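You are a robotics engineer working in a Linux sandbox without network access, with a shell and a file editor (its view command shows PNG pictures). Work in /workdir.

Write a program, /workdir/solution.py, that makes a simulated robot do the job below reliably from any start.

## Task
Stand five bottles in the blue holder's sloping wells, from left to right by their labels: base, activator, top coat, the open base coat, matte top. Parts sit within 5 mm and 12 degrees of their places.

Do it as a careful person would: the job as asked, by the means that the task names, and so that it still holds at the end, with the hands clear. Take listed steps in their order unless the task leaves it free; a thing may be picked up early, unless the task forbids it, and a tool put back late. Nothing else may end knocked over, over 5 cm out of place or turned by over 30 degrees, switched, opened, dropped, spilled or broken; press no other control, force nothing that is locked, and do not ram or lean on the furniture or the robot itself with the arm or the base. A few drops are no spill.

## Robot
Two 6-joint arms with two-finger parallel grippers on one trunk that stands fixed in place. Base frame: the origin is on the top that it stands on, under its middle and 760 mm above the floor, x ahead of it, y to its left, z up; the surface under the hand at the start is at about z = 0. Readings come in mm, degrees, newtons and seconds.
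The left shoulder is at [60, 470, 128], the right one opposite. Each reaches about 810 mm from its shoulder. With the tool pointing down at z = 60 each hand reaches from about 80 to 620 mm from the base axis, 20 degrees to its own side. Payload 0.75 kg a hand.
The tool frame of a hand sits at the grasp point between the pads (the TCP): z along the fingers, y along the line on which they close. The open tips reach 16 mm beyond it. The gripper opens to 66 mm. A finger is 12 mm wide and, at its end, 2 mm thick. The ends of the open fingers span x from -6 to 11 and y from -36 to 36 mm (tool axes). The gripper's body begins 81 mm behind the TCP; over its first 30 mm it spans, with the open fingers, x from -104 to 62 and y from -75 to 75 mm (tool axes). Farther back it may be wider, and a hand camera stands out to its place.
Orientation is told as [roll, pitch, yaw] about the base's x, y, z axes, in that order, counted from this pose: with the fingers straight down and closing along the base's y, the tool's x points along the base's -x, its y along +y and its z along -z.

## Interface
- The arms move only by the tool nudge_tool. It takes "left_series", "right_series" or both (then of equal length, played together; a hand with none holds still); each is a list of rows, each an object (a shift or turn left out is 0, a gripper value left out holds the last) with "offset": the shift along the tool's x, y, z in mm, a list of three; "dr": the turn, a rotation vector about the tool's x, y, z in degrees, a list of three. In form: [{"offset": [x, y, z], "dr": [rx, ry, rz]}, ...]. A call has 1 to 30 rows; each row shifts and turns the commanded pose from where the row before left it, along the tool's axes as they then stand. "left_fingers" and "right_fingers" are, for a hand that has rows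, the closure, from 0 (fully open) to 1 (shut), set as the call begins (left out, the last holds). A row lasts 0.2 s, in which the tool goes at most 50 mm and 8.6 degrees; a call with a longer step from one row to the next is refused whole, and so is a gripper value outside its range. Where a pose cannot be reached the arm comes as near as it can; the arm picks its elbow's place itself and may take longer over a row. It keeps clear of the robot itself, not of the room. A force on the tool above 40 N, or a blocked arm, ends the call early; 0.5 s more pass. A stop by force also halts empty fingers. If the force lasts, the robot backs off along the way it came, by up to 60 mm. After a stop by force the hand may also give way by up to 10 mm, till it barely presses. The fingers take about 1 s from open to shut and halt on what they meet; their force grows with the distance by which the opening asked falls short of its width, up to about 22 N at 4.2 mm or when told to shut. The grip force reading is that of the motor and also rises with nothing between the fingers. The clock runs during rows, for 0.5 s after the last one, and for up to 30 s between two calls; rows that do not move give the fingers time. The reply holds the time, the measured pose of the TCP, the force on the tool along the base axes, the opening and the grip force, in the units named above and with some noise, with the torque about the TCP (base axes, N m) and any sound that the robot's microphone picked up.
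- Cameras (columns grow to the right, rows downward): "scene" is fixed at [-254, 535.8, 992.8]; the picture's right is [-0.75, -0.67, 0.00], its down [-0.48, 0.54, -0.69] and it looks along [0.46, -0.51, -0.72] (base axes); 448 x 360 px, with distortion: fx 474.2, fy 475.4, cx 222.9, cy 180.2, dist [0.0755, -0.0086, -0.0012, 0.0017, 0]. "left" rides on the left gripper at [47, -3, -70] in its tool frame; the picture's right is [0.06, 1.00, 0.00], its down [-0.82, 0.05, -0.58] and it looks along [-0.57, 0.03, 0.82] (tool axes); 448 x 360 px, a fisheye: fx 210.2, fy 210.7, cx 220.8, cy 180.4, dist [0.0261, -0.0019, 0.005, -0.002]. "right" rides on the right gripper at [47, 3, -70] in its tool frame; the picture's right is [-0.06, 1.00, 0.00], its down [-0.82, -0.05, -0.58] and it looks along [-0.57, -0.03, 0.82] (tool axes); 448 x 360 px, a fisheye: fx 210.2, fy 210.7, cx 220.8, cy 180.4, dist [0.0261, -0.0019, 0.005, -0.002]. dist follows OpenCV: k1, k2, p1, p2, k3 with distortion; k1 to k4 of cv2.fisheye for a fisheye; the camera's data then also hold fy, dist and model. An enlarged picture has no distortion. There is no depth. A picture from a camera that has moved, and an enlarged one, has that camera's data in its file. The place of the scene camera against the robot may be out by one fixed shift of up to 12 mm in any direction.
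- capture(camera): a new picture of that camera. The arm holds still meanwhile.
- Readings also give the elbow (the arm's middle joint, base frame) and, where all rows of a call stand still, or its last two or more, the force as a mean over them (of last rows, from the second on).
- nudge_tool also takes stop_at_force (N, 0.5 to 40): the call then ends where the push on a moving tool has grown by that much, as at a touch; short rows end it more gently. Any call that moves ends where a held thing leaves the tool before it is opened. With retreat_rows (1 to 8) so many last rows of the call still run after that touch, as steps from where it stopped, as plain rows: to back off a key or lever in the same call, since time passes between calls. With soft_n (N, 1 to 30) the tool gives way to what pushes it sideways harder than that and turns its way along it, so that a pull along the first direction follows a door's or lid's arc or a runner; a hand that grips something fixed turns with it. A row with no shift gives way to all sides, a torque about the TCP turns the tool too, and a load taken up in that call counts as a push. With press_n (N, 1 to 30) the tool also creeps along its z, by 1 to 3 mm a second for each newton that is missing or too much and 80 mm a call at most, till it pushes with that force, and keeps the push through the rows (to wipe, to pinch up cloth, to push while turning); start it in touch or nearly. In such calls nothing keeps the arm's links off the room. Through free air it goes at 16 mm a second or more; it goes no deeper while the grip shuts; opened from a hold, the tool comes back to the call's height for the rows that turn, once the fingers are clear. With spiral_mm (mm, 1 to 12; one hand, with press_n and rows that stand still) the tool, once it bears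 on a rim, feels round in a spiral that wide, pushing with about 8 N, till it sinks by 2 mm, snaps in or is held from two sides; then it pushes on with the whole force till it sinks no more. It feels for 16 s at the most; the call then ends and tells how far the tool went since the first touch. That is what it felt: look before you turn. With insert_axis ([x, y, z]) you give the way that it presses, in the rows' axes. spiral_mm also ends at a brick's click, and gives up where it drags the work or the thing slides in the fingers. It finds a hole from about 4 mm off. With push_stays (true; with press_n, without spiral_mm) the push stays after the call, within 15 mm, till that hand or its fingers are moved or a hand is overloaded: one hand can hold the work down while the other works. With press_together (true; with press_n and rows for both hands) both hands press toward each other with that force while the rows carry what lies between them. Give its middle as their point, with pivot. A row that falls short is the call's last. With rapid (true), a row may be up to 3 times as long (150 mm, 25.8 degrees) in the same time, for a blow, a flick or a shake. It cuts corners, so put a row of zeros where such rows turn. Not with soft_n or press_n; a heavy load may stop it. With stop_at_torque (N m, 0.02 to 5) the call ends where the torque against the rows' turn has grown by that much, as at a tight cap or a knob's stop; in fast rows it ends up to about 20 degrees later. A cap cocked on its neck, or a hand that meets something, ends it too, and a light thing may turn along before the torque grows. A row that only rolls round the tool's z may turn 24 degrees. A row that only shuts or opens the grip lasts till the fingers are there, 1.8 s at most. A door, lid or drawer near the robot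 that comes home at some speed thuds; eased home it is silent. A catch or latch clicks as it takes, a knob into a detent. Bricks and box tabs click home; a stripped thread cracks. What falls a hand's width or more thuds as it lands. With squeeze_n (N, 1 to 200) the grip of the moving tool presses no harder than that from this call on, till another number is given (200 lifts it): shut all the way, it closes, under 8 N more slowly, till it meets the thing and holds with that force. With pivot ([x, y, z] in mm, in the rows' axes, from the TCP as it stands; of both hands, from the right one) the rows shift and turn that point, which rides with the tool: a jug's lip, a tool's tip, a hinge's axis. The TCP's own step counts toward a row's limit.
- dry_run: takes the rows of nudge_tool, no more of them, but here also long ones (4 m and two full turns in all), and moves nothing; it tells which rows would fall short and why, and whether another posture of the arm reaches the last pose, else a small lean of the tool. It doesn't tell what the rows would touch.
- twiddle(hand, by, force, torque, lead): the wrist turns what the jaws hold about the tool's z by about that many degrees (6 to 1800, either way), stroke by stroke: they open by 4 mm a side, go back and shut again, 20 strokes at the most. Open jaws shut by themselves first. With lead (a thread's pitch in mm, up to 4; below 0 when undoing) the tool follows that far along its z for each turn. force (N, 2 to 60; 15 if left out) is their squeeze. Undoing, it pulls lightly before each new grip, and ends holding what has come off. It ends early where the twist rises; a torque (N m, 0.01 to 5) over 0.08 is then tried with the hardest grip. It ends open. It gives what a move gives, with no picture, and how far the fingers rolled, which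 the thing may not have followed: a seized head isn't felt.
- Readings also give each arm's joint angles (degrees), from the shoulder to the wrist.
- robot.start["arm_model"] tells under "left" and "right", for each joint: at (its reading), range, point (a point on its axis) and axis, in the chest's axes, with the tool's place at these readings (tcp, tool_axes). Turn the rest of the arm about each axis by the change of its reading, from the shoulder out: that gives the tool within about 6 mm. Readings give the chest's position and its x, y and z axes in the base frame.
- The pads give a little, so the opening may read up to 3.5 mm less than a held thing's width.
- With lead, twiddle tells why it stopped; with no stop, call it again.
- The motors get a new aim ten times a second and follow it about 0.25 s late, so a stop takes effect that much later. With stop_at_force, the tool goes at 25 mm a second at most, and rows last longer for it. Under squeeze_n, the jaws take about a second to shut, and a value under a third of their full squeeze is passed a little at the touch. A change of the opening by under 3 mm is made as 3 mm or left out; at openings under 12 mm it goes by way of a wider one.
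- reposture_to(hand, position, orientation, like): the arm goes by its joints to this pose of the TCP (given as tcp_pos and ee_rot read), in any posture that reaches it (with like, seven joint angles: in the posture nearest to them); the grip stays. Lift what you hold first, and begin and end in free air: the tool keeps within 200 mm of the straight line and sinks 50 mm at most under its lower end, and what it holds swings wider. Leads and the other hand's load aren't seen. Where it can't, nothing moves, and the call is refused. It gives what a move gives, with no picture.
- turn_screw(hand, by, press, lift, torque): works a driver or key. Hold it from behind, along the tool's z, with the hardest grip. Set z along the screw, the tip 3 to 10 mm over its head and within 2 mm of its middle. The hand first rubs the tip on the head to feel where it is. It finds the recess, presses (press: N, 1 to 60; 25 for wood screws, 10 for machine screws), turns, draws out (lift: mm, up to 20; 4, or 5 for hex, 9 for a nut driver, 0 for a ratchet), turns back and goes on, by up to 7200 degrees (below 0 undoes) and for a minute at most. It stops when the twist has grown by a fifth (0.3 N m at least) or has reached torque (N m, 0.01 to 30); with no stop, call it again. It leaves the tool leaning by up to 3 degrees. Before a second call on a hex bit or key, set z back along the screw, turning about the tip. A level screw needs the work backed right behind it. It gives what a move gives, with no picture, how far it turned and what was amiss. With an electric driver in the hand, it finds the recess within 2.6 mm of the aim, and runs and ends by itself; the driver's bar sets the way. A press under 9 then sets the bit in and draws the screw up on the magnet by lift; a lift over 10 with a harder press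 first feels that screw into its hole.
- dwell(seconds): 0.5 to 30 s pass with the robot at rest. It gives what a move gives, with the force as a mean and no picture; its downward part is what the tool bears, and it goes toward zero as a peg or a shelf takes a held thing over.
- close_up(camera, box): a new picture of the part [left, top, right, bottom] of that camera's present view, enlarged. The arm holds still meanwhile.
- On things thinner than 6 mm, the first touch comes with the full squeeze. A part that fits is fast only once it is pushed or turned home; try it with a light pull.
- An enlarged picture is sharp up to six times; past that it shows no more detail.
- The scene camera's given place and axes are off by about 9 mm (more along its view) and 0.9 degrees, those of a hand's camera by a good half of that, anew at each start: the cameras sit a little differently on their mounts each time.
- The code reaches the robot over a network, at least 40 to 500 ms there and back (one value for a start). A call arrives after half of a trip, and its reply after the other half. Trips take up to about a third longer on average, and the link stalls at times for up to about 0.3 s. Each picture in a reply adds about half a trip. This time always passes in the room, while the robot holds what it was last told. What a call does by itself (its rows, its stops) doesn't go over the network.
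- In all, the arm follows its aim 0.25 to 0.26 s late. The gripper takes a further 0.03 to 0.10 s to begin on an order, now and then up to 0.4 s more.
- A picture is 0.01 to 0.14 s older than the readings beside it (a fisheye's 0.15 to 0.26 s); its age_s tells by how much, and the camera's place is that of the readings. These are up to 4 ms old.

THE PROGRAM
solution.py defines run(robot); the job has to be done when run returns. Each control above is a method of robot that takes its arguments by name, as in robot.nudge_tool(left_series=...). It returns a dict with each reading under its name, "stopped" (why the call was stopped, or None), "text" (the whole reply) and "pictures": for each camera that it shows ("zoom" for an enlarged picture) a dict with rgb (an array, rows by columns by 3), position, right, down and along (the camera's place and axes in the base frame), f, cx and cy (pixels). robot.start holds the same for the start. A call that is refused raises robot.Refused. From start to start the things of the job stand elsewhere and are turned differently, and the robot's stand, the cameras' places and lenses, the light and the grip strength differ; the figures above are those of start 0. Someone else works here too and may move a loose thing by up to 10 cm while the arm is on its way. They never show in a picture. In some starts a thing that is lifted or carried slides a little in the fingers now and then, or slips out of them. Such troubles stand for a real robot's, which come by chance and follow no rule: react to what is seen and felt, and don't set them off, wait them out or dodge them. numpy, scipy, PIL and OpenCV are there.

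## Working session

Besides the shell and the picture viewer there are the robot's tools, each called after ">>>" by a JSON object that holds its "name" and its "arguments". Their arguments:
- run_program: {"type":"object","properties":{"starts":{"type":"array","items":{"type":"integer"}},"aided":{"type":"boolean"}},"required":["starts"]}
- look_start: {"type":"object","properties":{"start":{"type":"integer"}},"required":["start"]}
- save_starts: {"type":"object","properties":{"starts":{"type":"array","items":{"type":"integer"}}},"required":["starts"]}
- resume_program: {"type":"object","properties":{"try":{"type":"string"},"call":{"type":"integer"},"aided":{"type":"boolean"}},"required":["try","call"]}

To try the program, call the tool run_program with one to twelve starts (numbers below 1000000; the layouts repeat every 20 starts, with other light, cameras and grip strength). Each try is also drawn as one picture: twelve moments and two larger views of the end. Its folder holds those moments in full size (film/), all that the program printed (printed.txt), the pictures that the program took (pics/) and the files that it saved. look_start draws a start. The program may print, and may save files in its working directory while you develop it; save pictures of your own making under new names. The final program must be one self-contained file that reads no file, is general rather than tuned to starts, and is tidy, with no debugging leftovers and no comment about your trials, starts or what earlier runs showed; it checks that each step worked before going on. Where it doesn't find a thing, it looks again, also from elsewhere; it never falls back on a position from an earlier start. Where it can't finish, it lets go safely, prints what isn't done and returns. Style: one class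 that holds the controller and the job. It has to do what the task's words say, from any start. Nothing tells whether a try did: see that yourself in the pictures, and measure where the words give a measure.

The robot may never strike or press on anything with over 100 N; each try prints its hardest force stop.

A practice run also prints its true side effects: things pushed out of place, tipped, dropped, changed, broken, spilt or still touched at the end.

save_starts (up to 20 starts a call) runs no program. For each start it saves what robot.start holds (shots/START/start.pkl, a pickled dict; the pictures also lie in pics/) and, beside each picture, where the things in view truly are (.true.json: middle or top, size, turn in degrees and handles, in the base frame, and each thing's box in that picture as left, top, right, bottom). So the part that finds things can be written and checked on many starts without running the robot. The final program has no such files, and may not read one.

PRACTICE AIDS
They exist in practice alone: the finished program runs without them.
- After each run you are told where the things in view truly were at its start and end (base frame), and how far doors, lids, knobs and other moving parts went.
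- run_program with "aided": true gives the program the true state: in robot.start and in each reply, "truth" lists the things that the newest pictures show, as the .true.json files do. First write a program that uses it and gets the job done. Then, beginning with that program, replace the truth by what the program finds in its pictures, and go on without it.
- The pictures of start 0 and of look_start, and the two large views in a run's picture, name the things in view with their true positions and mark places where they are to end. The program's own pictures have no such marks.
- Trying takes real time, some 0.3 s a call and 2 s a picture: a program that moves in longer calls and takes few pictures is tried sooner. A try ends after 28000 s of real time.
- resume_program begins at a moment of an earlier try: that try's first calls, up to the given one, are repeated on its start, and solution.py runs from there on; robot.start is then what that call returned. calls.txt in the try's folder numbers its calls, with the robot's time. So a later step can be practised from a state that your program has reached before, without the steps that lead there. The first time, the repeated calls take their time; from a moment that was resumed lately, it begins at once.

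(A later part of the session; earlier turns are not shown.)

```bash
cd /workdir && wc -l main.py dev3.py && sed -n 1,420p main.py
```

```text
 1174 main.py
   88 dev3.py
 1262 total
"""Stands five nail-polish bottles in the sloping wells of the blue holder, ordered by their labels.

The hand cameras find the holder and the bottles, read the labels, and guide every grasp and every
insertion by the outlines that they see. Lengths are in mm, angles in degrees, poses are 4 x 4.
"""
from types import SimpleNamespace as Record

import cv2
import numpy as np
from numpy.linalg import inv, norm
from PIL import Image, ImageDraw, ImageFont
from scipy.spatial.transform import Rotation

X, Y, Z = np.eye(3)
TOOL_DOWN = np.diag([-1.0, 1.0, -1.0])
JOINTS = [0, 1, 3, 4, 5, 6]
EASY_POSTURE = np.array([50.0, 0, 90, 0, 90, 0])

# The holder: five hexagonal cells in a zigzag. Its frame lies in the middle of its top, with
# y toward the leftmost well and x the way that the wells lean.
CELL, HOLDER_TOP, RIM = 27.5, 30.0, (17.85, 18.77)
WELLS = np.array([[(-1) ** (k + 1) * CELL * 3 ** 0.5 / 4, (2 - k) * 1.5 * CELL, 0.0] for k in range(5)])
WELL_SLOPE, WELL_DEPTH = 25.0, 20.5
# Steps into a well: the foot's height over the rim, its distance from the lower wall, and how far
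# it may be off before the next step.
DESCENT = [(33, 2, 15), (20, 2, 5), (8, 2, 3.5), (1, 1.5, 2.2), (-9, 0.5, 9), (-16, 0, 9)]

# The bottles. A bottle's frame lies in its foot, with z along it and its label facing -x.
# waist: the cap's least radius, its height and its flare; grip: the height at which it is taken.
BODY = 14.3
PALE = Record(name="pale", top=76.3, band=31.15, waist=(7.36, 58.5, 1.17), grip=53.0, width=(11, 21))
DARK = Record(name="dark", top=75.0, band=31.6, waist=(7.36, 54.6, 1.7), grip=53.0, width=(11, 21))
OPEN = Record(name="open", top=52.5, band=31.6, waist=None, grip=49.0, width=(7, 16))
SHAPES = PALE, DARK, OPEN

# The labels from left to right: the bottle's shape, the printed word's width and height, and
# the angle from the word's field to the label's middle.
LABELS = {
    "base": Record(shape=PALE, size=(8.4, 2.65), aside=19),
    "activator": Record(shape=PALE, size=(18.8, 3.05), aside=19),
    "top coat": Record(shape=PALE, size=(16.7, 2.85), aside=19),
    "base coat": Record(shape=OPEN, size=(18.9, 2.85), aside=12),
    "matte top": Record(shape=DARK, size=(18.9, 2.85), aside=12),
}
PRINT_SCALE = 6  # pixels to the mm in an unrolled label

# Places from which the left hand looks over the table, and the right one in mirror image:
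# TCP, azimuth and pitch.
STATIONS = [((175, 130, 175), 0, 20), ((300, 130, 200), -10, 25), ((220, 290, 210), 5, 15),
            ((190, 230, 210), -60, 15), ((350, 270, 200), -75, 15), ((250, 0, 200), -20, 20)]
OVER_CLUTTER, OVER_BOTTLES = 60.0, 108.0  # heights that safely clear the table's low things, and bottles

# Outline of a fingertip as its camera sees it: pairs of points (x, y from the pad, z) in tool axes.
FINGER_EDGES = np.array([[[4.9, 0.0, 16.2], [-4.9, -0.1, 15.9]],
                         [[-4.9, -0.1, 15.9], [-15.4, 3.0, -14.1]],
                         [[11.2, 15.4, -14.1], [5.0, 1.9, 15.9]]])
# The camera and the gripper's body: middle and half size of their boxes in tool axes.
HAND_BOXES = np.array([[[45, 0, -72], [18, 20, 17]], [[-21, 0, -111], [83, 75, 30]]], float)
HAND_CORNERS = np.vstack([middle + half * CORNERS for middle, half in HAND_BOXES])

# Colour weights whose value rises across each kind of edge, going outward.
TO_BRIGHT, FROM_ORANGE, TO_BLUE = np.array([[1 / 3, 1 / 3, 1 / 3], [-0.7, 0, 0.7], [0, 0.5, 1.2]])


def unit(v):
    return v / norm(v, axis=-1, keepdims=True)


def turn(vector):
    """Rotation matrix of a rotation vector."""
    return Rotation.from_rotvec(vector, degrees=True).as_matrix()


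def turn_of(matrix):
    """Rotation vector of a rotation matrix."""
    return Rotation.from_matrix(matrix).as_rotvec(degrees=True)


def swing(a, b):
    """The smallest rotation that takes direction a to direction b."""
    return Rotation.align_vectors([b], [a])[0].as_matrix()


def angle(a, b):
    return np.degrees(np.arccos(np.clip(unit(a) @ unit(b), -1, 1)))


def azimuth_of(v):
    return np.degrees(np.arctan2(v[1], v[0]))


def heading(azimuth):
    """Level unit vectors toward the azimuths."""
    a = np.radians(azimuth)
    return np.stack([np.cos(a), np.sin(a), 0 * a], -1)


def wrapped(degrees):
    return (degrees + 180) % 360 - 180


def frame(p=(0, 0, 0), rot=np.eye(3)):
    pose = np.eye(4)
    pose[:3, :3], pose[:3, 3] = rot, p
    return pose


def shifted(pose, by):
    return frame(pose[:3, 3] + by, pose[:3, :3])


def apply(pose, points):
    return np.asarray(points, float) @ pose[:3, :3].T + pose[:3, 3]


def twist(a, b):
    """Shift and turn from pose a to pose b, in base axes."""
    return np.r_[b[:3, 3] - a[:3, 3], turn_of(b[:3, :3] @ a[:3, :3].T)]


def twisted(pose, by):
    return frame(pose[:3, 3] + by[:3], turn(by[3:]) @ pose[:3, :3])


def distance(a, b):
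    return norm(a[:3, 3] - b[:3, 3])


def around(centre, radius):
    return centre + radius * np.r_[np.eye(3), -np.eye(3)]


def pointing(azimuth, pitch):
    """Tool axes: pointing down, then raised by pitch toward azimuth, with the pads upright."""
    return turn(azimuth * Z) @ turn(-pitch * Y) @ TOOL_DOWN


def project(view, points):
    """Pixels of points (..., 3); those behind the camera fall outside the picture."""
    x, y, z = np.moveaxis((points - view.pose[:3, 3]) @ view.pose[:3, :3], -1, 0)
    if view.dist is None:
        scale = 1 / np.maximum(z, 1e-3)
    else:
        r = np.maximum(np.hypot(x, y), 1e-9)
        theta = np.minimum(np.arctan2(r, z), 1.5)
        scale = theta * np.polyval([*view.dist[::-1], 1], theta ** 2) / r
    return np.stack([view.cx + view.fx * x * scale, view.cy + view.fy * y * scale], -1)


def sample(image, uv, outside=np.nan):
    """Image values at pixels uv (rows, columns, 2)."""
    if not uv.size:
        return np.zeros(uv.shape[:2] + image.shape[2:])
    uv = np.clip(np.nan_to_num(uv, nan=-9), -9, 9999).astype(np.float32)
    return cv2.remap(image, uv[..., 0], uv[..., 1], cv2.INTER_LINEAR, borderValue=(outside,) * 4)


def blur(image, sigma):
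    return cv2.GaussianBlur(image, (0, 0), sigma)


class BottleRacker:
    """Controls both arms and does the job. A step that does not work out raises RuntimeError."""

    def __init__(self, robot):
        self.robot = robot
        self.arms = [self.make_arm(name) for name in ("left", "right")]
        self.words = {label: self.print_word(label) for label in LABELS}
        self.holder, self.holder_found = np.eye(4), False
        self.bottles = []
        self.mishap = False
        self.take_readings(robot.start)
        for arm in self.arms:
            arm.command = arm.read.copy()
            arm.given_mount = inv(arm.read) @ self.given_pose(robot.start["pictures"][arm.name])
            arm.mount = arm.given_mount.copy()

    # ------------------------------------------------------------------ kinematics

    def make_arm(self, name):
        start, side = self.robot.start, 1 if name == "left" else -1
        model = start["arm_model"][name]
        chest = frame(start["chest position"], np.array(start["chest axes"]).T)
        tool_axes = Rotation.from_matrix(np.array(model["tool_axes"]).T).as_matrix()
        return Record(
            name=name, side=side, park=frame([240, 370 * side, 210], TOOL_DOWN),
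            at=np.array(model["at"])[JOINTS], limits=np.array(model["range"])[JOINTS],
            pivots=apply(chest, np.array(model["point"])[JOINTS]),
            axes=unit(np.array(model["axis"])[JOINTS] @ chest[:3, :3].T),
            tool=chest @ frame(model["tcp"], tool_axes),
            lens=self.make_view(start["pictures"][name], np.eye(4)),
            # The bottle that the hand carries, and that bottle's pose in tool axes.
            load=None, hold=None,
            # Tilt of the real tool against its reading, in axes that turn with the first joint.
            lean=np.zeros(3),
            # What has to be added to the hand's place to agree with the other hand.
            shift=np.zeros(3),
            # How far each joint's command must lead to move it up or down against friction.
            lead_up=np.array([0.17, 0.3, 0.55, 0.08, 0.05, 0.2]),
            lead_down=np.array([-0.17, -1.2, -0.35, -0.08, -0.4, -0.2]))

    @staticmethod
    def forward(arm, q):
        """Tool poses (n, 4, 4) and Jacobians (n, 6, 6; per degree) for joint angles (n, 6)."""
        rot, shift = np.tile(np.eye(3), (len(q), 1, 1)), np.zeros((len(q), 3))
        axes, pivots = [], []
        for axis, pivot, by in zip(arm.axes, arm.pivots, (q - arm.at).T):
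            axes.append(rot @ axis)
            pivots.append(rot @ pivot + shift)
            rot = rot @ turn(by[:, None] * axis)
            shift = pivots[-1] - rot @ pivot
        poses = np.tile(np.eye(4), (len(q), 1, 1))
        poses[:, :3, :3], poses[:, :3, 3] = rot @ arm.tool[:3, :3], rot @ arm.tool[:3, 3] + shift
        axes = np.stack(axes, 1)
        linear = np.cross(axes, poses[:, None, :3, 3] - np.stack(pivots, 1)) * np.pi / 180
        return poses, np.concatenate([linear, axes], 2).transpose(0, 2, 1)

    @staticmethod
    def joint_step(jacobians, twists, damping):
        weight = np.array([1, 1, 1, 3.5, 3.5, 3.5])
        j = jacobians * weight[:, None]
        jt = np.swapaxes(j, -1, -2)
        return np.linalg.solve(jt @ j + damping ** 2 * np.eye(6), jt @ (twists * weight)[..., None])[..., 0]

    def inverse(self, arm, poses, seed=EASY_POSTURE):
        """Joint angles for tool poses, and how far each pose is missed."""
        poses = np.array(poses)
        q = np.zeros((len(poses), 6)) + seed
        for _ in range(40):
            now, jacobians = self.forward(arm, q)
            error = np.c_[poses[:, :3, 3] - now[:, :3, 3],
                          turn_of(poses[:, :3, :3] @ now[:, :3, :3].transpose(0, 2, 1))]
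            miss = norm(error * [1, 1, 1, 3.5, 3.5, 3.5], axis=1)
            if miss.max() < 0.02:
                break
            step = self.joint_step(jacobians, error, 0.15)
            step *= np.minimum(1, 15 / (abs(step).max(1, keepdims=True) + 1e-9))
            q = np.clip(q + step, *arm.limits.T)
        return q, miss

    def strain(self, arm, poses):
        """0 for an easy pose; 1 and more near a joint's end, a stretched elbow or a straight wrist."""
        q, miss = self.inverse(arm, [self.as_read(arm, pose) for pose in poses])
        room = np.minimum(q - arm.limits[:, 0], arm.limits[:, 1] - q).min(1)
        return np.max([(50 - q[:, 2]) / 26, (q[:, 2] - 140) / 18, (45 - q[:, 4]) / 25,
                       (abs(q[:, 3]) - 60) / 30, (20 - room) / 14, miss], 0)

    @staticmethod
    def lean_at(arm, pose):
        return turn(turn(azimuth_of(pose[:3, 3] - arm.pivots[0]) * Z) @ arm.lean)

    def as_read(self, arm, real):
        return frame(real[:3, 3] - arm.shift, self.lean_at(arm, real).T @ real[:3, :3])

    def pose_of(self, arm):
        return frame(arm.read[:3, 3] + arm.shift, self.lean_at(arm, arm.read) @ arm.read[:3, :3])

    # ------------------------------------------------------------------ room for the hand

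    def balls(self, but=None):
        """Middles and radii of balls that fill the known bottles."""
        rows = [[*apply(bottle.pose, h * Z), radius] for bottle in self.bottles if bottle is not but
                for h, radius in ((12, 15), (26, 14.5), (45, 9), (57, 9), (68, 10))
                if h < (bottle.shape or DARK).top]
        rows = np.array(rows or [[0, 0, -999, 0]])
        return rows[:, :3], rows[:, 3]

    def clearance(self, pose, opening, but=None):
        """Room between the hand and the bottles, but for the one that it handles."""
        middles, radii = self.balls(but)
        points = apply(inv(pose), middles)
        x, y, back = points[:, 0], points[:, 1], 16 - points[:, 2]
        fingers = np.max([-back, (abs(y) - opening / 2 - 2 - 0.45 * back) / 1.1,
                          (x - 5 - 0.2 * back) / 1.02, (-x - 5 - 0.35 * back) / 1.06], 0)
        boxes = norm(np.maximum(abs(points - HAND_BOXES[:, :1]) - HAND_BOXES[:, 1:], 0), axis=2).min(0)
        return (np.minimum(fingers, boxes) - radii).min()

    def load_clearance(self, arm, pose):
        middles, radii = self.balls(arm.load)
        own = apply(pose @ arm.hold, np.outer([-5, 10, 25, 45], Z))
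        return (norm(own[:, None] - middles, axis=2) - radii - BODY).min()

    @staticmethod
    def lowest(arm, pose):
        """Height of the lowest point of the hand and its load."""
        heights = [*apply(pose, HAND_CORNERS)[:, 2], apply(pose, 18 * Z)[2]]
        if arm.load:
            bottle = pose @ arm.hold
            heights.append(bottle[2, 3] - BODY * norm(bottle[:2, 2]))
        return min(heights)

    def cost(self, arm, stages, opening, but):
        """How awkward each option is; an option is a list of poses. Infinite where it cannot be done."""
        poses = [pose for stage in stages for pose in stage]
        strain = self.strain(arm, poses)
        room = np.array([self.clearance(pose, opening, but) for pose in poses])
        height = np.array([apply(pose, HAND_CORNERS)[:, 2].min() for pose in poses])
        cost = (1.5 * strain ** 2 + (np.maximum(15 - room, 0) / 9) ** 2
                + np.maximum(OVER_CLUTTER - 10 - height, 0) / 15)
        cost[(strain > 0.9) | (room < 1) | (height < 15)] = np.inf
        return cost.reshape(len(stages), -1).max(1)

    # ------------------------------------------------------------------ motion

    def take_readings(self, reply):
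        for arm in self.arms:
            rot = Rotation.from_euler("xyz", reply[f"{arm.name}_ee_rot"], degrees=True).as_matrix()
            arm.gap = reply[f"{arm.name}_finger_gap"]
            arm.q = np.array(reply[f"{arm.name}_joint angles"])[JOINTS]
            self.note_pose(arm, frame(reply[f"{arm.name}_tcp_pos"], rot @ TOOL_DOWN))

    def note_pose(self, arm, read):
        arm.read = read
        arm.q = self.inverse(arm, [read], arm.q)[0][0]
        if arm.load:
            arm.load.pose = self.pose_of(arm) @ arm.hold

    def lead_of(self, arm):
        """How far the joints' commands now lie from the joints."""
        return self.joint_step(self.forward(arm, arm.q[None])[1][0], twist(arm.read, arm.command), 0.1)

    @staticmethod
    def rows_through(poses):
        steps = [inv(a) @ b for a, b in zip(poses, poses[1:])]
        return [{"offset": step[:3, 3].tolist(), "dr": turn_of(step[:3, :3]).tolist()} for step in steps]

    def send(self, arm, commands, opening=None):
        """Plays commanded tool poses as rows."""
        poses = [arm.command]
        for command in commands:
            last, size = poses[-1], twist(poses[-1], command)
            count = int(max(norm(size[:3]) / 48, norm(size[3:]) / 8.3)) + 1
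            poses += [twisted(last, size * (k + 1) / count) for k in range(count)]
        for first in range(0, len(poses) - 1, 30):
            part = poses[first:first + 31]
            arguments = {f"{arm.name}_series": self.rows_through(part)}
            if opening is not None:
                arguments[f"{arm.name}_fingers"] = float(np.clip(1 - opening / 66, 0, 1))
            reply = self.robot.nudge_tool(**arguments)
            self.take_readings(reply)
            arm.command = part[-1]
            off = twist(arm.read, arm.command)
            if reply["stopped"] or norm(off[:3]) > 35 or norm(off[3:]) > 6:
                arm.command = arm.read.copy()
                raise RuntimeError(f"the {arm.name} arm was stopped: {reply['stopped'] or 'it fell short'}")

    def follow(self, arm, path, opening=None):
        """Moves the real tool through the poses, leading each joint by what its friction takes."""
        path = [self.as_read(arm, pose) for pose in path]
        angles, miss = self.inverse(arm, path)
        if miss.max() > 3:
            raise RuntimeError(f"the {arm.name} arm cannot reach along its way")
        start, q, lead, way = arm.q, arm.q, self.lead_of(arm), np.zeros(6)
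        commands = []
        for pose, goal, jacobian in zip(path, angles, self.forward(arm, angles)[1]):
            step = goal - q
            moves = abs(step) > [0.03, 0.06, 0.1, 0.1, 0.1, 0.15]
            lead = np.where(moves, np.where(step > 0, np.maximum(arm.lead_up, lead),
                                            np.minimum(arm.lead_down, lead)), lead)
            q, way = np.where(moves, goal, q), np.where(moves, np.sign(step), way)
            commands.append(twisted(pose, jacobian @ (lead + q - goal)))
            lead = np.clip(lead, arm.lead_down, arm.lead_up)
        self.send(arm, commands + commands[-1:], opening)
        self.learn_friction(arm, way * (abs(arm.q - start) > 0.15))

    def learn_friction(self, arm, way):
        """Takes over the leads that a move ended with; way is the joints' last direction, or 0."""
        lead = self.lead_of(arm)
        arm.lead_up += 0.7 * (lead - arm.lead_up) * ((way > 0) | (lead > arm.lead_up))
        arm.lead_down += 0.7 * (lead - arm.lead_down) * ((way < 0) | (lead < arm.lead_down))
        band, widest = arm.lead_up - arm.lead_down, np.array([0.8, 2.6, 1.8, 0.6, 1.2, 0.9])
        excess = band - np.clip(band, 0.15 * widest, widest)
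        upward = np.where(way == 0, 2 * lead > arm.lead_up + arm.lead_down, way > 0)
        arm.lead_down += excess * upward
        arm.lead_up -= excess * ~upward

    @staticmethod
    def line(arm, a, b, speed):
        """Poses, one a row, of a gentle straight move that turns the way that the wrist allows."""
        easy = -EASY_POSTURE[0] * arm.side
        yaw = np.diff([wrapped(azimuth_of(pose[:3, 1]) - 90 - easy) for pose in (a, b)])[0]
        rest = twist(a, frame(b[:3, 3], turn(-yaw * Z) @ b[:3, :3]))
        seconds = max(norm(rest[:3]), 4 * np.hypot(yaw, norm(rest[3:]))) / speed
        shares = (1 - np.cos(np.linspace(0, np.pi, int(seconds * 7.5) + 2)[1:])) / 2
        return [twisted(twisted(a, share * rest), np.r_[0, 0, 0, share * yaw * Z]) for share in shares]

    def glide(self, arm, goal, speed):
        self.follow(arm, self.line(arm, self.pose_of(arm), goal, speed))

    def set_fingers(self, arm, opening):
        """Opens or shuts the fingers while the arm rests without pressing."""
        self.follow(arm, [self.pose_of(arm)] * 6, opening)

    def route(self, arm, goal):
        """The way up, across and down to the goal; a load goes low where no bottle is in its way."""
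        start, speed = self.pose_of(arm), 110 if arm.load else 190
        for height in (OVER_CLUTTER, OVER_BOTTLES)[not arm.load:]:
            a, b = (shifted(pose, max(height - self.lowest(arm, pose), 0) * Z) for pose in (start, goal))
            across = self.line(arm, a, b, speed)
            if not arm.load or min(min(self.load_clearance(arm, pose), self.clearance(pose, arm.gap, arm.load))
                                   for pose in across) > 22:
                break
        return self.line(arm, start, a, 0.7 * speed) + across + self.line(arm, b, goal, 0.7 * speed)

    def travel(self, arm, goal, then=(), opening=66):
        """Goes to the goal with the other arm parked. False, with no move, if the arm could not get
        there and on through the poses that are to follow."""
        for other in self.arms:
            if other is not arm and distance(self.pose_of(other), other.park) > 30:
                self.park(other)
        path = self.route(arm, goal)
        checked = path[::-(len(path) // 20 + 1)][::-1] + list(then)
        if self.strain(arm, checked).max() > 1.15:
            return False
        rows = self.rows_through([arm.command] + [self.as_read(arm, pose) for pose in checked])
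        if "would fall short" in self.robot.dry_run(**{f"{arm.name}_series": rows})["text"]:
            return False
        self.follow(arm, path, None if arm.load else opening)
        return True
```

```bash
cd /workdir && sed -n 420,800p main.py
```

```text
        return True

    def park(self, arm):
        self.follow(arm, self.route(arm, arm.park), None if arm.load else 66)

    def visit(self, arm, station):
        place, azimuth, pitch = station
        goal = frame(np.multiply(place, [1, arm.side, 1]), pointing(azimuth * arm.side, pitch))
        return self.travel(arm, goal)

    def go_and_see(self, arms, point, azimuths, back):
        """Points a hand at the point from one of the azimuths, the first if it can; gives its arm, or None."""
        options = []
        for arm in arms:
            choices = [(azimuth, pitch) for azimuth in azimuths for pitch in (40, 30)]
            poses = [frame(point, pointing(*choice)) @ frame(-back * Z) for choice in choices]
            poses = [shifted(pose, max(OVER_BOTTLES - self.lowest(arm, pose), 0) * Z) for pose in poses]
            for (azimuth, pitch), pose, strain in zip(choices, poses, self.strain(arm, poses)):
                if strain < 0.9:
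                    options.append((strain + abs(azimuth - azimuths[0]) / 40 + (40 - pitch) / 40
                                    + distance(pose, arm.read) / 900, arm, pose))
        for _, arm, pose in sorted(options, key=lambda option: option[0])[:6]:
            if self.travel(arm, pose):
                return arm
        return None

    # ------------------------------------------------------------------ pictures

    @staticmethod
    def given_pose(picture):
        axes = np.c_[picture["right"], picture["down"], picture["along"]]
        return frame(picture["position"], Rotation.from_matrix(axes).as_matrix())

    @staticmethod
    def make_view(picture, pose):
        return Record(pose=pose, fx=picture["f"], fy=picture.get("fy", picture["f"]), cx=picture["cx"],
                      cy=picture["cy"], dist=picture["dist"] if picture.get("model") == "fisheye" else None,
                      rgb=blur(picture["rgb"].astype(np.float32), 0.7))

    def look(self, arm, points=None):
        """A picture of the hand's camera: the whole view, or enlarged to hold the points."""
        if points is None:
            picture = self.robot.capture(camera=arm.name)["pictures"][arm.name]
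        else:
            arm.lens.pose = self.pose_of(arm) @ arm.mount
            size = np.array(arm.lens.rgb.shape[1::-1])
            uv = np.clip(project(arm.lens, np.array(points)), 0, size)
            low, high = np.minimum(uv.min(0), size - 30), np.maximum(uv.max(0), 30)
            box = [float(v) for v in (*np.minimum(low, high - 30), *np.maximum(high, low + 30))]
            picture = self.robot.close_up(camera=arm.name, box=box)["pictures"]["zoom"]
        self.note_pose(arm, self.given_pose(picture) @ inv(arm.given_mount))
        view = self.make_view(picture, self.pose_of(arm) @ arm.mount)
        view.arm = arm
        return view

    @staticmethod
    def box_of(pose, shape, margin):
        return np.vstack([around(apply(pose, h * Z), radius + margin)
                          for h, radius in ((8, BODY), (shape.top - 6, 9))])

    @staticmethod
    def cover(view, bottles=(), fingers=True):
        """Mask of the picture's parts that the fingers and these bottles hide."""
        mask, solids = np.zeros(view.rgb.shape[:2], np.uint8), []
        if fingers:
            edges = FINGER_EDGES + [0, view.arm.gap / 2, 0]
            tips, back = edges[[1, 2], [0, 1]], edges[[1, 2], [1, 0]]
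            finger = np.vstack([edges[0]] + [tips + share * (back - tips) for share in (0, 1, 2, 2.6)])
            solids += [apply(view.pose @ inv(view.arm.mount), finger * [1, side, 1]) for side in (1, -1)]
        ring = heading(np.arange(0, 360, 20))
        for bottle in bottles:
            solids += [apply(bottle.pose, np.r_[radius * ring + low * Z, radius * ring + high * Z])
                       for radius, low, high in ((BODY, 0, 38), (9.5, 38, (bottle.shape or DARK).top))]
        for solid in solids:
            solid = solid[(solid - view.pose[:3, 3]) @ view.pose[:3, 2] > 5]
            if len(solid) > 2:
                corners = np.clip(project(view, solid), -9999, 9999).astype(np.int32)
                cv2.fillConvexPoly(mask, cv2.convexHull(corners), 1)
        return cv2.dilate(mask, np.ones((9, 9))).astype(np.float32)

    # ------------------------------------------------------------------ spotting things in a whole view

    def tones(self, view, bottles):
        """How black and how blue each pixel is (0 to 1) against the cloth; NaN where it is hidden."""
        hidden = self.cover(view, bottles) > 0
        rows, columns = np.indices(hidden.shape)
        hidden |= np.hypot(columns - view.cx, rows - view.cy) > 1.08 * view.fx
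        rgb = (view.rgb + 4) / np.median(view.rgb[~hidden], 0)
        blue = np.clip((rgb[..., 2] / rgb[..., :2].mean(2) - 1.35) / 0.35, 0, 1) * (rgb[..., 0] < 0.45)
        black = np.clip((0.6 - rgb.max(2)) / 0.22, 0, 1) * (1 - blur(blue, 1.0))
        return [np.where(hidden, np.nan, tone).astype(np.float32) for tone in (black, blue)]

    @staticmethod
    def places_showing(view, tone, height, pitch):
        """Points of the work area, at this height, where the picture has the tone."""
        grid = np.stack(np.meshgrid(np.arange(90, 560, pitch), np.arange(-400, 400, pitch), [height]), -1)
        return grid[sample(tone, project(view, grid[:, :, 0])) > 0.4, 0]

    def spot_holder(self, view):
        """Rough pose of the holder, where its cells cover the most blue; None if it does not show."""
        blue = self.tones(view, [view.arm.load] * bool(view.arm.load))[1]
        places = self.places_showing(view, blur(np.nan_to_num(blue), 8) * 2, HOLDER_TOP, 4)
        taken = [bottle.number for bottle in self.bottles if bottle.seated]
        points = np.array([well + out * (CELL - 5) for number, well in enumerate(WELLS)
                           for out in heading(np.arange(30, 390, 60)) if out[0] < -0.1 or number not in taken])
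        points = np.r_[points, points - 0.8 * HOLDER_TOP * Z]
        best, guess = 0.55, None
        for yaw in range(-75, 76, 5) if len(places) else ():
            seen = sample(blue, project(view, places[:, None] + points @ turn(yaw * Z).T))
            score = np.nan_to_num(seen, nan=0.4).mean(1)
            if score.max() > best:
                best, guess = score.max(), frame(places[score.argmax()], turn(yaw * Z))
        return guess

    @staticmethod
    def likeness(view, black, feet, axis):
        """How well (up to 1) each shape, at each foot, explains the picture's black; one row a shape."""
        toward = view.pose[:3, 3] - feet
        toward = unit(toward - np.outer(toward @ axis, axis))[:, None]
        across = np.cross(axis, toward)

        def blackness(angles, radius, heights):
            a, h = (grid.reshape(-1, 1) for grid in np.meshgrid(np.radians(angles), heights))
            points = feet[:, None] + radius * (np.cos(a) * toward + np.sin(a) * across) + h * axis
            return np.nan_to_num(sample(black, project(view, points)), nan=0.5).mean(1)

        front = [-55, -28, 0, 28, 55]
        body = blackness(front, 13, [6, 12, 18, 25])
        body -= 0.6 * blackness([-90, 90], 20, [4, 14, 24, 32]) + 0.4 * blackness(front, 20, [-5])
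        shoulder = blackness([-75, -40, 0, 40, 75], 12, [35.5])
        cap = blackness([-90, 0, 90], 4, [56, 63, 70])
        cap_alone = cap - blackness([-90, 90], 15, [60, 70])
        return 0.6 * body + 0.2 * np.array([1 - shoulder + cap_alone, shoulder + cap_alone, shoulder + 1 - cap])

    def spot_bottles(self, view, axes, near=None):
        """Rough poses and shapes of what may be bottles with one of these axes, the likeliest first."""
        black = self.tones(view, [bottle for bottle in self.bottles if bottle.seated])[0]
        middles = self.places_showing(view, blur(np.nan_to_num(black), 2) * 2, BODY, 3)
        if near is not None:
            middles = middles[norm(middles[:, :2] - near[:2], axis=1) < 65]
        if not len(middles):
            return []
        scores = np.array([self.likeness(view, black, middles - BODY * axis, axis) for axis in axes])
        spots = []
        while scores.max() > 0.55 and len(spots) < 14:
            axis, shape, place = np.unravel_index(scores.argmax(), scores.shape)
            pose = frame(middles[place] - BODY * axes[axis], swing(Z, axes[axis]))
            spots.append(Record(pose=pose, shape=SHAPES[shape], score=scores.max()))
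            hidden = sample(self.cover(view, spots[-1:], fingers=False), project(view, middles[None]))[0] > 0
            scores[..., hidden | (norm(middles - middles[place], axis=1) < 2 * BODY)] = 0
        return spots

    # ------------------------------------------------------------------ outlines and their fit

    @staticmethod
    def edge(points, along, outward, colours):
        """Rows of an outline: point, direction of the edge, outward direction, colour weights."""
        return np.hstack(np.broadcast_arrays(points, along, outward, colours))

    def finger_outline(self, gap):
        rows = []
        for side in (1, -1):
            for a, b in (FINGER_EDGES + [0, gap / 2, 0]) * [1, side, 1]:
                inside = np.array([0, side * (gap / 2 + 4), 0])
                outward = np.cross(b - a, a - HAND_BOXES[0, 0])
                rows.append(self.edge(a + np.linspace(0.12, 0.88, 14)[:, None] * (b - a), unit(b - a),
                                      unit(outward) * np.sign(outward @ (a - inside)), TO_BRIGHT))
        return np.vstack(rows)

    def holder_outline(self, eye):
        """The wells' rims and the edges of the top that face away from the eye."""
        radial = heading(np.arange(0, 360, 10))
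        along = np.cross(Z, radial)
        rows = [self.edge(well + radial * [*RIM, 0], along, radial, TO_BLUE) for well in WELLS]
        for well in WELLS:
            for outward, direction in zip(radial[::6], along[::6]):
                middle = well + outward * (CELL * 3 ** 0.5 / 2 + 0.1)
                shared = norm(WELLS - (2 * middle - well), axis=1).min() < 1
                if not shared and unit(eye - middle) @ outward < -0.15:
                    rows.append(self.edge(middle + np.linspace(-11, 11, 8)[:, None] * direction,
                                          direction, outward, TO_BRIGHT))
        return np.vstack(rows)

    def bottle_outline(self, shape, eye):
        """Silhouette and rings of a bottle, in its own frame, as they show from the eye."""
        facing = azimuth_of(eye)

        def flanks(h, r, slope):
            half = np.degrees(np.arccos(np.clip((r + slope * (eye[2] - h)) / norm(eye[:2]), -1, 1)))
            return [self.edge(out * r[:, None] + h[:, None] * Z, out * slope[:, None] + Z, out, TO_BRIGHT)
                    for out in (heading(facing + half), heading(facing - half))]

        def ring(h, r, way, colours=TO_BRIGHT):
            """The near half of a ring, its edge rising up (1) or down (-1); way 0: the far half."""
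            out = heading(facing + 180 * (way == 0) + np.linspace(-62, 62, 22))
            return self.edge(out * r + h * Z, np.cross(Z, out), way * Z if way else out, colours)

        h = np.linspace(4, 28, 18)
        rows = flanks(h, BODY + 0 * h, 0 * h) + [ring(shape.band, BODY, 1, FROM_ORANGE)]
        if shape.waist:
            (narrowest, level, flare), h = shape.waist, np.linspace(48, 68, 12)
            rows += flanks(h, narrowest + flare * ((h - level) / 15) ** 2, 2 * flare * (h - level) / 225)
        if shape is PALE:
            rows += [ring(2.45, BODY, -1), ring(39.7, 8.1, -1), ring(shape.top, 8.9, int(eye[2] < shape.top))]
        else:
            a = np.radians(np.linspace(5, 45, 7))
            rows += flanks(31 + 4.36 * np.sin(a), BODY - 3 + 3 * np.cos(a), -0.69 * np.tan(a))
            rows.append(ring(69.6, 9.15, 1) if shape is DARK else ring(39.6, 6.3, 1))
        return np.vstack(rows)

    @staticmethod
    def in_picture(view, pose, rows, mask):
        """The outline's visible rows, their pixels and their outward normals in the picture."""
        uv, ahead, out = (project(view, apply(pose, rows[:, :3] + 0.05 * by))
                          for by in (0, rows[:, 3:6], rows[:, 6:9]))
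        normals = unit((ahead - uv)[:, ::-1] * [1, -1] + 1e-12)
        normals *= np.sign(((out - uv) * normals).sum(1))[:, None]
        shown = sample(mask, uv[None], 1.0)[0] < 0.01
        return rows[shown], uv[shown], normals[shown]

    @staticmethod
    def find_edges(view, uv, normals, colours, half):
        """Offset along each normal (pixels) and strength of the clearest edge of the right kind."""
        s = np.arange(-half - 1.5, half + 1.6, 0.5)
        lines = uv[:, None] + s[:, None] * normals[:, None]
        sideways = normals[:, None, ::-1] * [1.5, -1.5]
        profile = sum(sample(view.rgb, lines + k * sideways) for k in (-1, 0, 1)) / 3
        profile = (profile * colours[:, None]).sum(2)
        rise, s = np.nan_to_num(profile[:, 4:] - profile[:, :-4]), s[2:-2]
        peaks = (rise[:, 1:-1] >= rise[:, :-2]) & (rise[:, 1:-1] > rise[:, 2:])
        best = (rise[:, 1:-1] * peaks / (1 + (s[1:-1] / half) ** 2)).argmax(1)
        index = np.arange(len(uv))
        before, peak, after = (rise[index, best + k] for k in range(3))
        fine = np.clip((before - after) / np.minimum(before - 2 * peak + after, -1e-6), -1, 1) / 4
        return s[best + 1] + fine, np.maximum(peak, 0) * peaks[index, best]

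    def fit(self, view, guess, outline, spread, search, mask):
        """Pose of a thing from its edges, and the share of its outline that is borne out.

        outline(eye) gives the rows of edges; spread is the doubt of the guess in place and turn;
        search is how far to look for the thing across the line of sight first.
        """
        pose, eye = guess, view.pose[:3, 3]
        rows, uv, normals = self.in_picture(view, pose, outline(apply(inv(pose), eye)), mask)
        if len(rows) < 30:
            return guess, 0.0
        depth = (apply(pose, rows[:, :3].mean(0)) - eye) @ view.pose[:3, 2]
        if search:
            reach = search * view.fx / depth
            pitch = max(2.0, reach / 30)
            shifts = np.stack(np.meshgrid(*[np.arange(-reach, reach + 1, pitch)] * 2), -1).reshape(-1, 1, 2)
            image = np.log(blur(view.rgb, pitch * 0.6) + 25)
            rise = sum(side * sample(image, uv + shifts + side * 1.5 * pitch * normals) for side in (1, -1))
            score = np.clip(np.nan_to_num((rise * rows[:, 9:]).sum(2)), -0.2, 0.4).sum(1)
            guess = pose = shifted(pose, view.pose[:3, :2] @ shifts[score.argmax(), 0] * depth / view.fx)
        firmness = np.diag(np.repeat(1 / np.array(spread, float), 3) ** 2)
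        for half in (10, 8, 6, 4, 3, 2.5, 2.5):
            rows, uv, normals = self.in_picture(view, pose, outline(apply(inv(pose), eye)), mask)
            if len(rows) < 30:
                return guess, 0.0
            offsets, strength = self.find_edges(view, uv, normals, rows[:, 9:], half)
            points = apply(pose, rows[:, :3])
            moves = [np.broadcast_to(axis, points.shape) for axis in np.eye(3)]
            moves += [np.cross(axis, points - pose[:3, 3]) * np.pi / 180 for axis in np.eye(3)]
            jacobian = np.stack([((project(view, points + 0.01 * move) - uv) * normals).sum(1) * 100
                                 for move in moves], 1)
            step, scale = np.zeros(6), half / 5
            for soften in (3, 2, 1, 1, 1):
                misfit = (offsets - jacobian @ step) / (scale * soften)
                weighted = jacobian.T * np.minimum(strength / 15, 1) / (1 + misfit ** 2) / (2 * scale) ** 2
                step = np.linalg.solve(weighted @ jacobian + firmness,
                                       weighted @ offsets - firmness @ twist(guess, pose))
            pose = twisted(pose, step)
        return pose, np.mean((abs(offsets - jacobian @ step) < max(1, 0.3 * view.fx / depth)) & (strength > 3))

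    def fit_bottle(self, view, shape, guesses, spread, search):
        """The best fit from several guesses; a foot that is down in a well is left out."""
        def fit_from(guess):
            def outline(eye):
                rows = self.bottle_outline(shape, eye)
                points = apply(inv(self.holder) @ guess, rows[:, :3])
                return rows[(points[:, 2] > 1) | (norm(points[:, None, :2] - WELLS[:, :2], axis=2).min(1) > 30)]
            pose, share = self.fit(view, guess, outline, spread, search, mask)
            return frame(pose[:3, 3], swing(guess[:3, 2], pose[:3, 2]) @ guess[:3, :3]), share

        mask = self.cover(view)
        return max(map(fit_from, guesses), key=lambda fit: fit[1])

    def level(self, view, pose):
        """Corrects the arm's lean by a thing that stands upright; gives the thing's corrected pose."""
        arm = view.arm
        if angle(pose[:3, 2], Z) > 9:
            return pose
        seen = inv(view.pose) @ pose
        arm.lean = arm.lean + turn(-azimuth_of(arm.read[:3, 3] - arm.pivots[0]) * Z) @ turn_of(swing(pose[:3, 2], Z))
        self.note_pose(arm, arm.read)
        view.pose = self.pose_of(arm) @ arm.mount
        return view.pose @ seen

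    def calibrate_camera(self, arm):
        """Finds where the camera really sits against the fingertips."""
        self.park(arm)
        for station in STATIONS:
            view = self.look(arm, apply(self.pose_of(arm), [[0, y, z] for y in (-58, 58) for z in (45, -20)]))
            view.pose = arm.given_mount
            outline, mask = self.finger_outline(arm.gap), self.cover(view, fingers=False)
            fits = [self.fit(view, frame(view.pose[:3, 2] * depth), lambda eye: outline, (6, 0.15), 14, mask)
                    for depth in (-16, -8, 0, 8, 16)]
            fingers, share = max(fits, key=lambda fit: fit[1])
            if share > 0.7:
                arm.mount = inv(fingers) @ arm.given_mount
                return
            self.visit(arm, station)
        raise RuntimeError(f"the {arm.name} camera does not make out its fingertips")

    # ------------------------------------------------------------------ the holder

    def well_pose(self, number, height=-WELL_DEPTH, back=0.0):
        """Pose of a bottle whose foot is this far above the rim and this far off the lower wall."""
        return self.holder @ frame(WELLS[number], turn(WELL_SLOPE * Y)) @ frame([-back, 0, height])

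    def measure_holder(self, view, guess, search):
        """Measures the holder near the guess; whether it showed. With no search it keeps its tilt."""
        hiding = [Record(pose=guess @ inv(self.holder) @ bottle.pose, shape=bottle.shape)
                  for bottle in self.bottles if bottle.seated] + [view.arm.load] * bool(view.arm.load)
        mask = self.cover(view, hiding)
        fits = [self.fit(view, guess, self.holder_outline, (6, 1.5) if search else (2, 0.15), 2, mask)]
        fits += [self.fit(view, shifted(guess, depth * view.pose[:3, 2]), self.holder_outline, (6, 1.5), search, mask)
                 for depth in (-10, 0, 10) if search]
        pose, share = max(fits, key=lambda fit: fit[1])
        if share < (0.5 if distance(pose, guess) < 6 else 0.72) or angle(pose[:3, 2], Z) > 9:
            return False
        self.holder = self.level(view, pose)
        for bottle in self.bottles:
            if bottle.seated:
                bottle.pose = self.well_pose(bottle.number)
        return True

    def sight_holder(self, arm):
        """Measures the whole holder from where the hand is."""
        guess = self.spot_holder(self.look(arm))
        return guess is not None and self.measure_holder(
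            self.look(arm, np.vstack([around(well, 45) for well in apply(guess, WELLS)])), guess, 15)

    def face_holder(self, arm):
        """Measures the holder from in front of the place where it was last seen."""
        azimuths = azimuth_of(self.holder[:3, 0]) - arm.side * np.array([0, 15, 30, 45])
        return bool(self.go_and_see([arm], self.holder[:3, 3], azimuths, 130)) and self.sight_holder(arm)

    def find_holder(self):
        """Looks for the holder from one station after another."""
        for station in STATIONS[1:]:
            for arm in self.arms:
                if self.visit(arm, station) and self.sight_holder(arm):
                    self.holder_found = True
                    return
        raise RuntimeError("the holder was not found")

    def align_arms(self):
        """Lets both hands measure the holder, so that they agree about places from then on."""
        places = [self.holder[:3, 3] for arm in self.arms if self.face_holder(arm)]
        if len(places) == 2 and norm(places[0] - places[1]) < 30:
            for arm, place in zip(self.arms, places):
                arm.shift = arm.shift + np.mean(places, 0) - place
            self.holder = frame(np.mean(places, 0), self.holder[:3, :3])

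    # ------------------------------------------------------------------ labels

    @staticmethod
    def strokes(image, sigma):
        return blur(image, sigma * PRINT_SCALE) - blur(image, 0.6 * PRINT_SCALE)

    def print_word(self, label):
        """The label's word as it is printed, at the left of a field that is the same for all."""
        font, field = ImageFont.load_default(100), np.array([23.0, 5.2])
        left, _, right, _ = font.getbbox(label, anchor="ls", stroke_width=2)
        scale = np.array([right - left, 74]) / LABELS[label].size
        image = Image.new("L", tuple((field * scale).astype(int)))
        ImageDraw.Draw(image).text((2 * scale[0] - left, 3.8 * scale[1]), label, 255, font, "ls", stroke_width=2)
        size = tuple((field * PRINT_SCALE).astype(int))
        return self.strokes(cv2.resize(np.float32(image), size, interpolation=cv2.INTER_AREA), 0.35)
```

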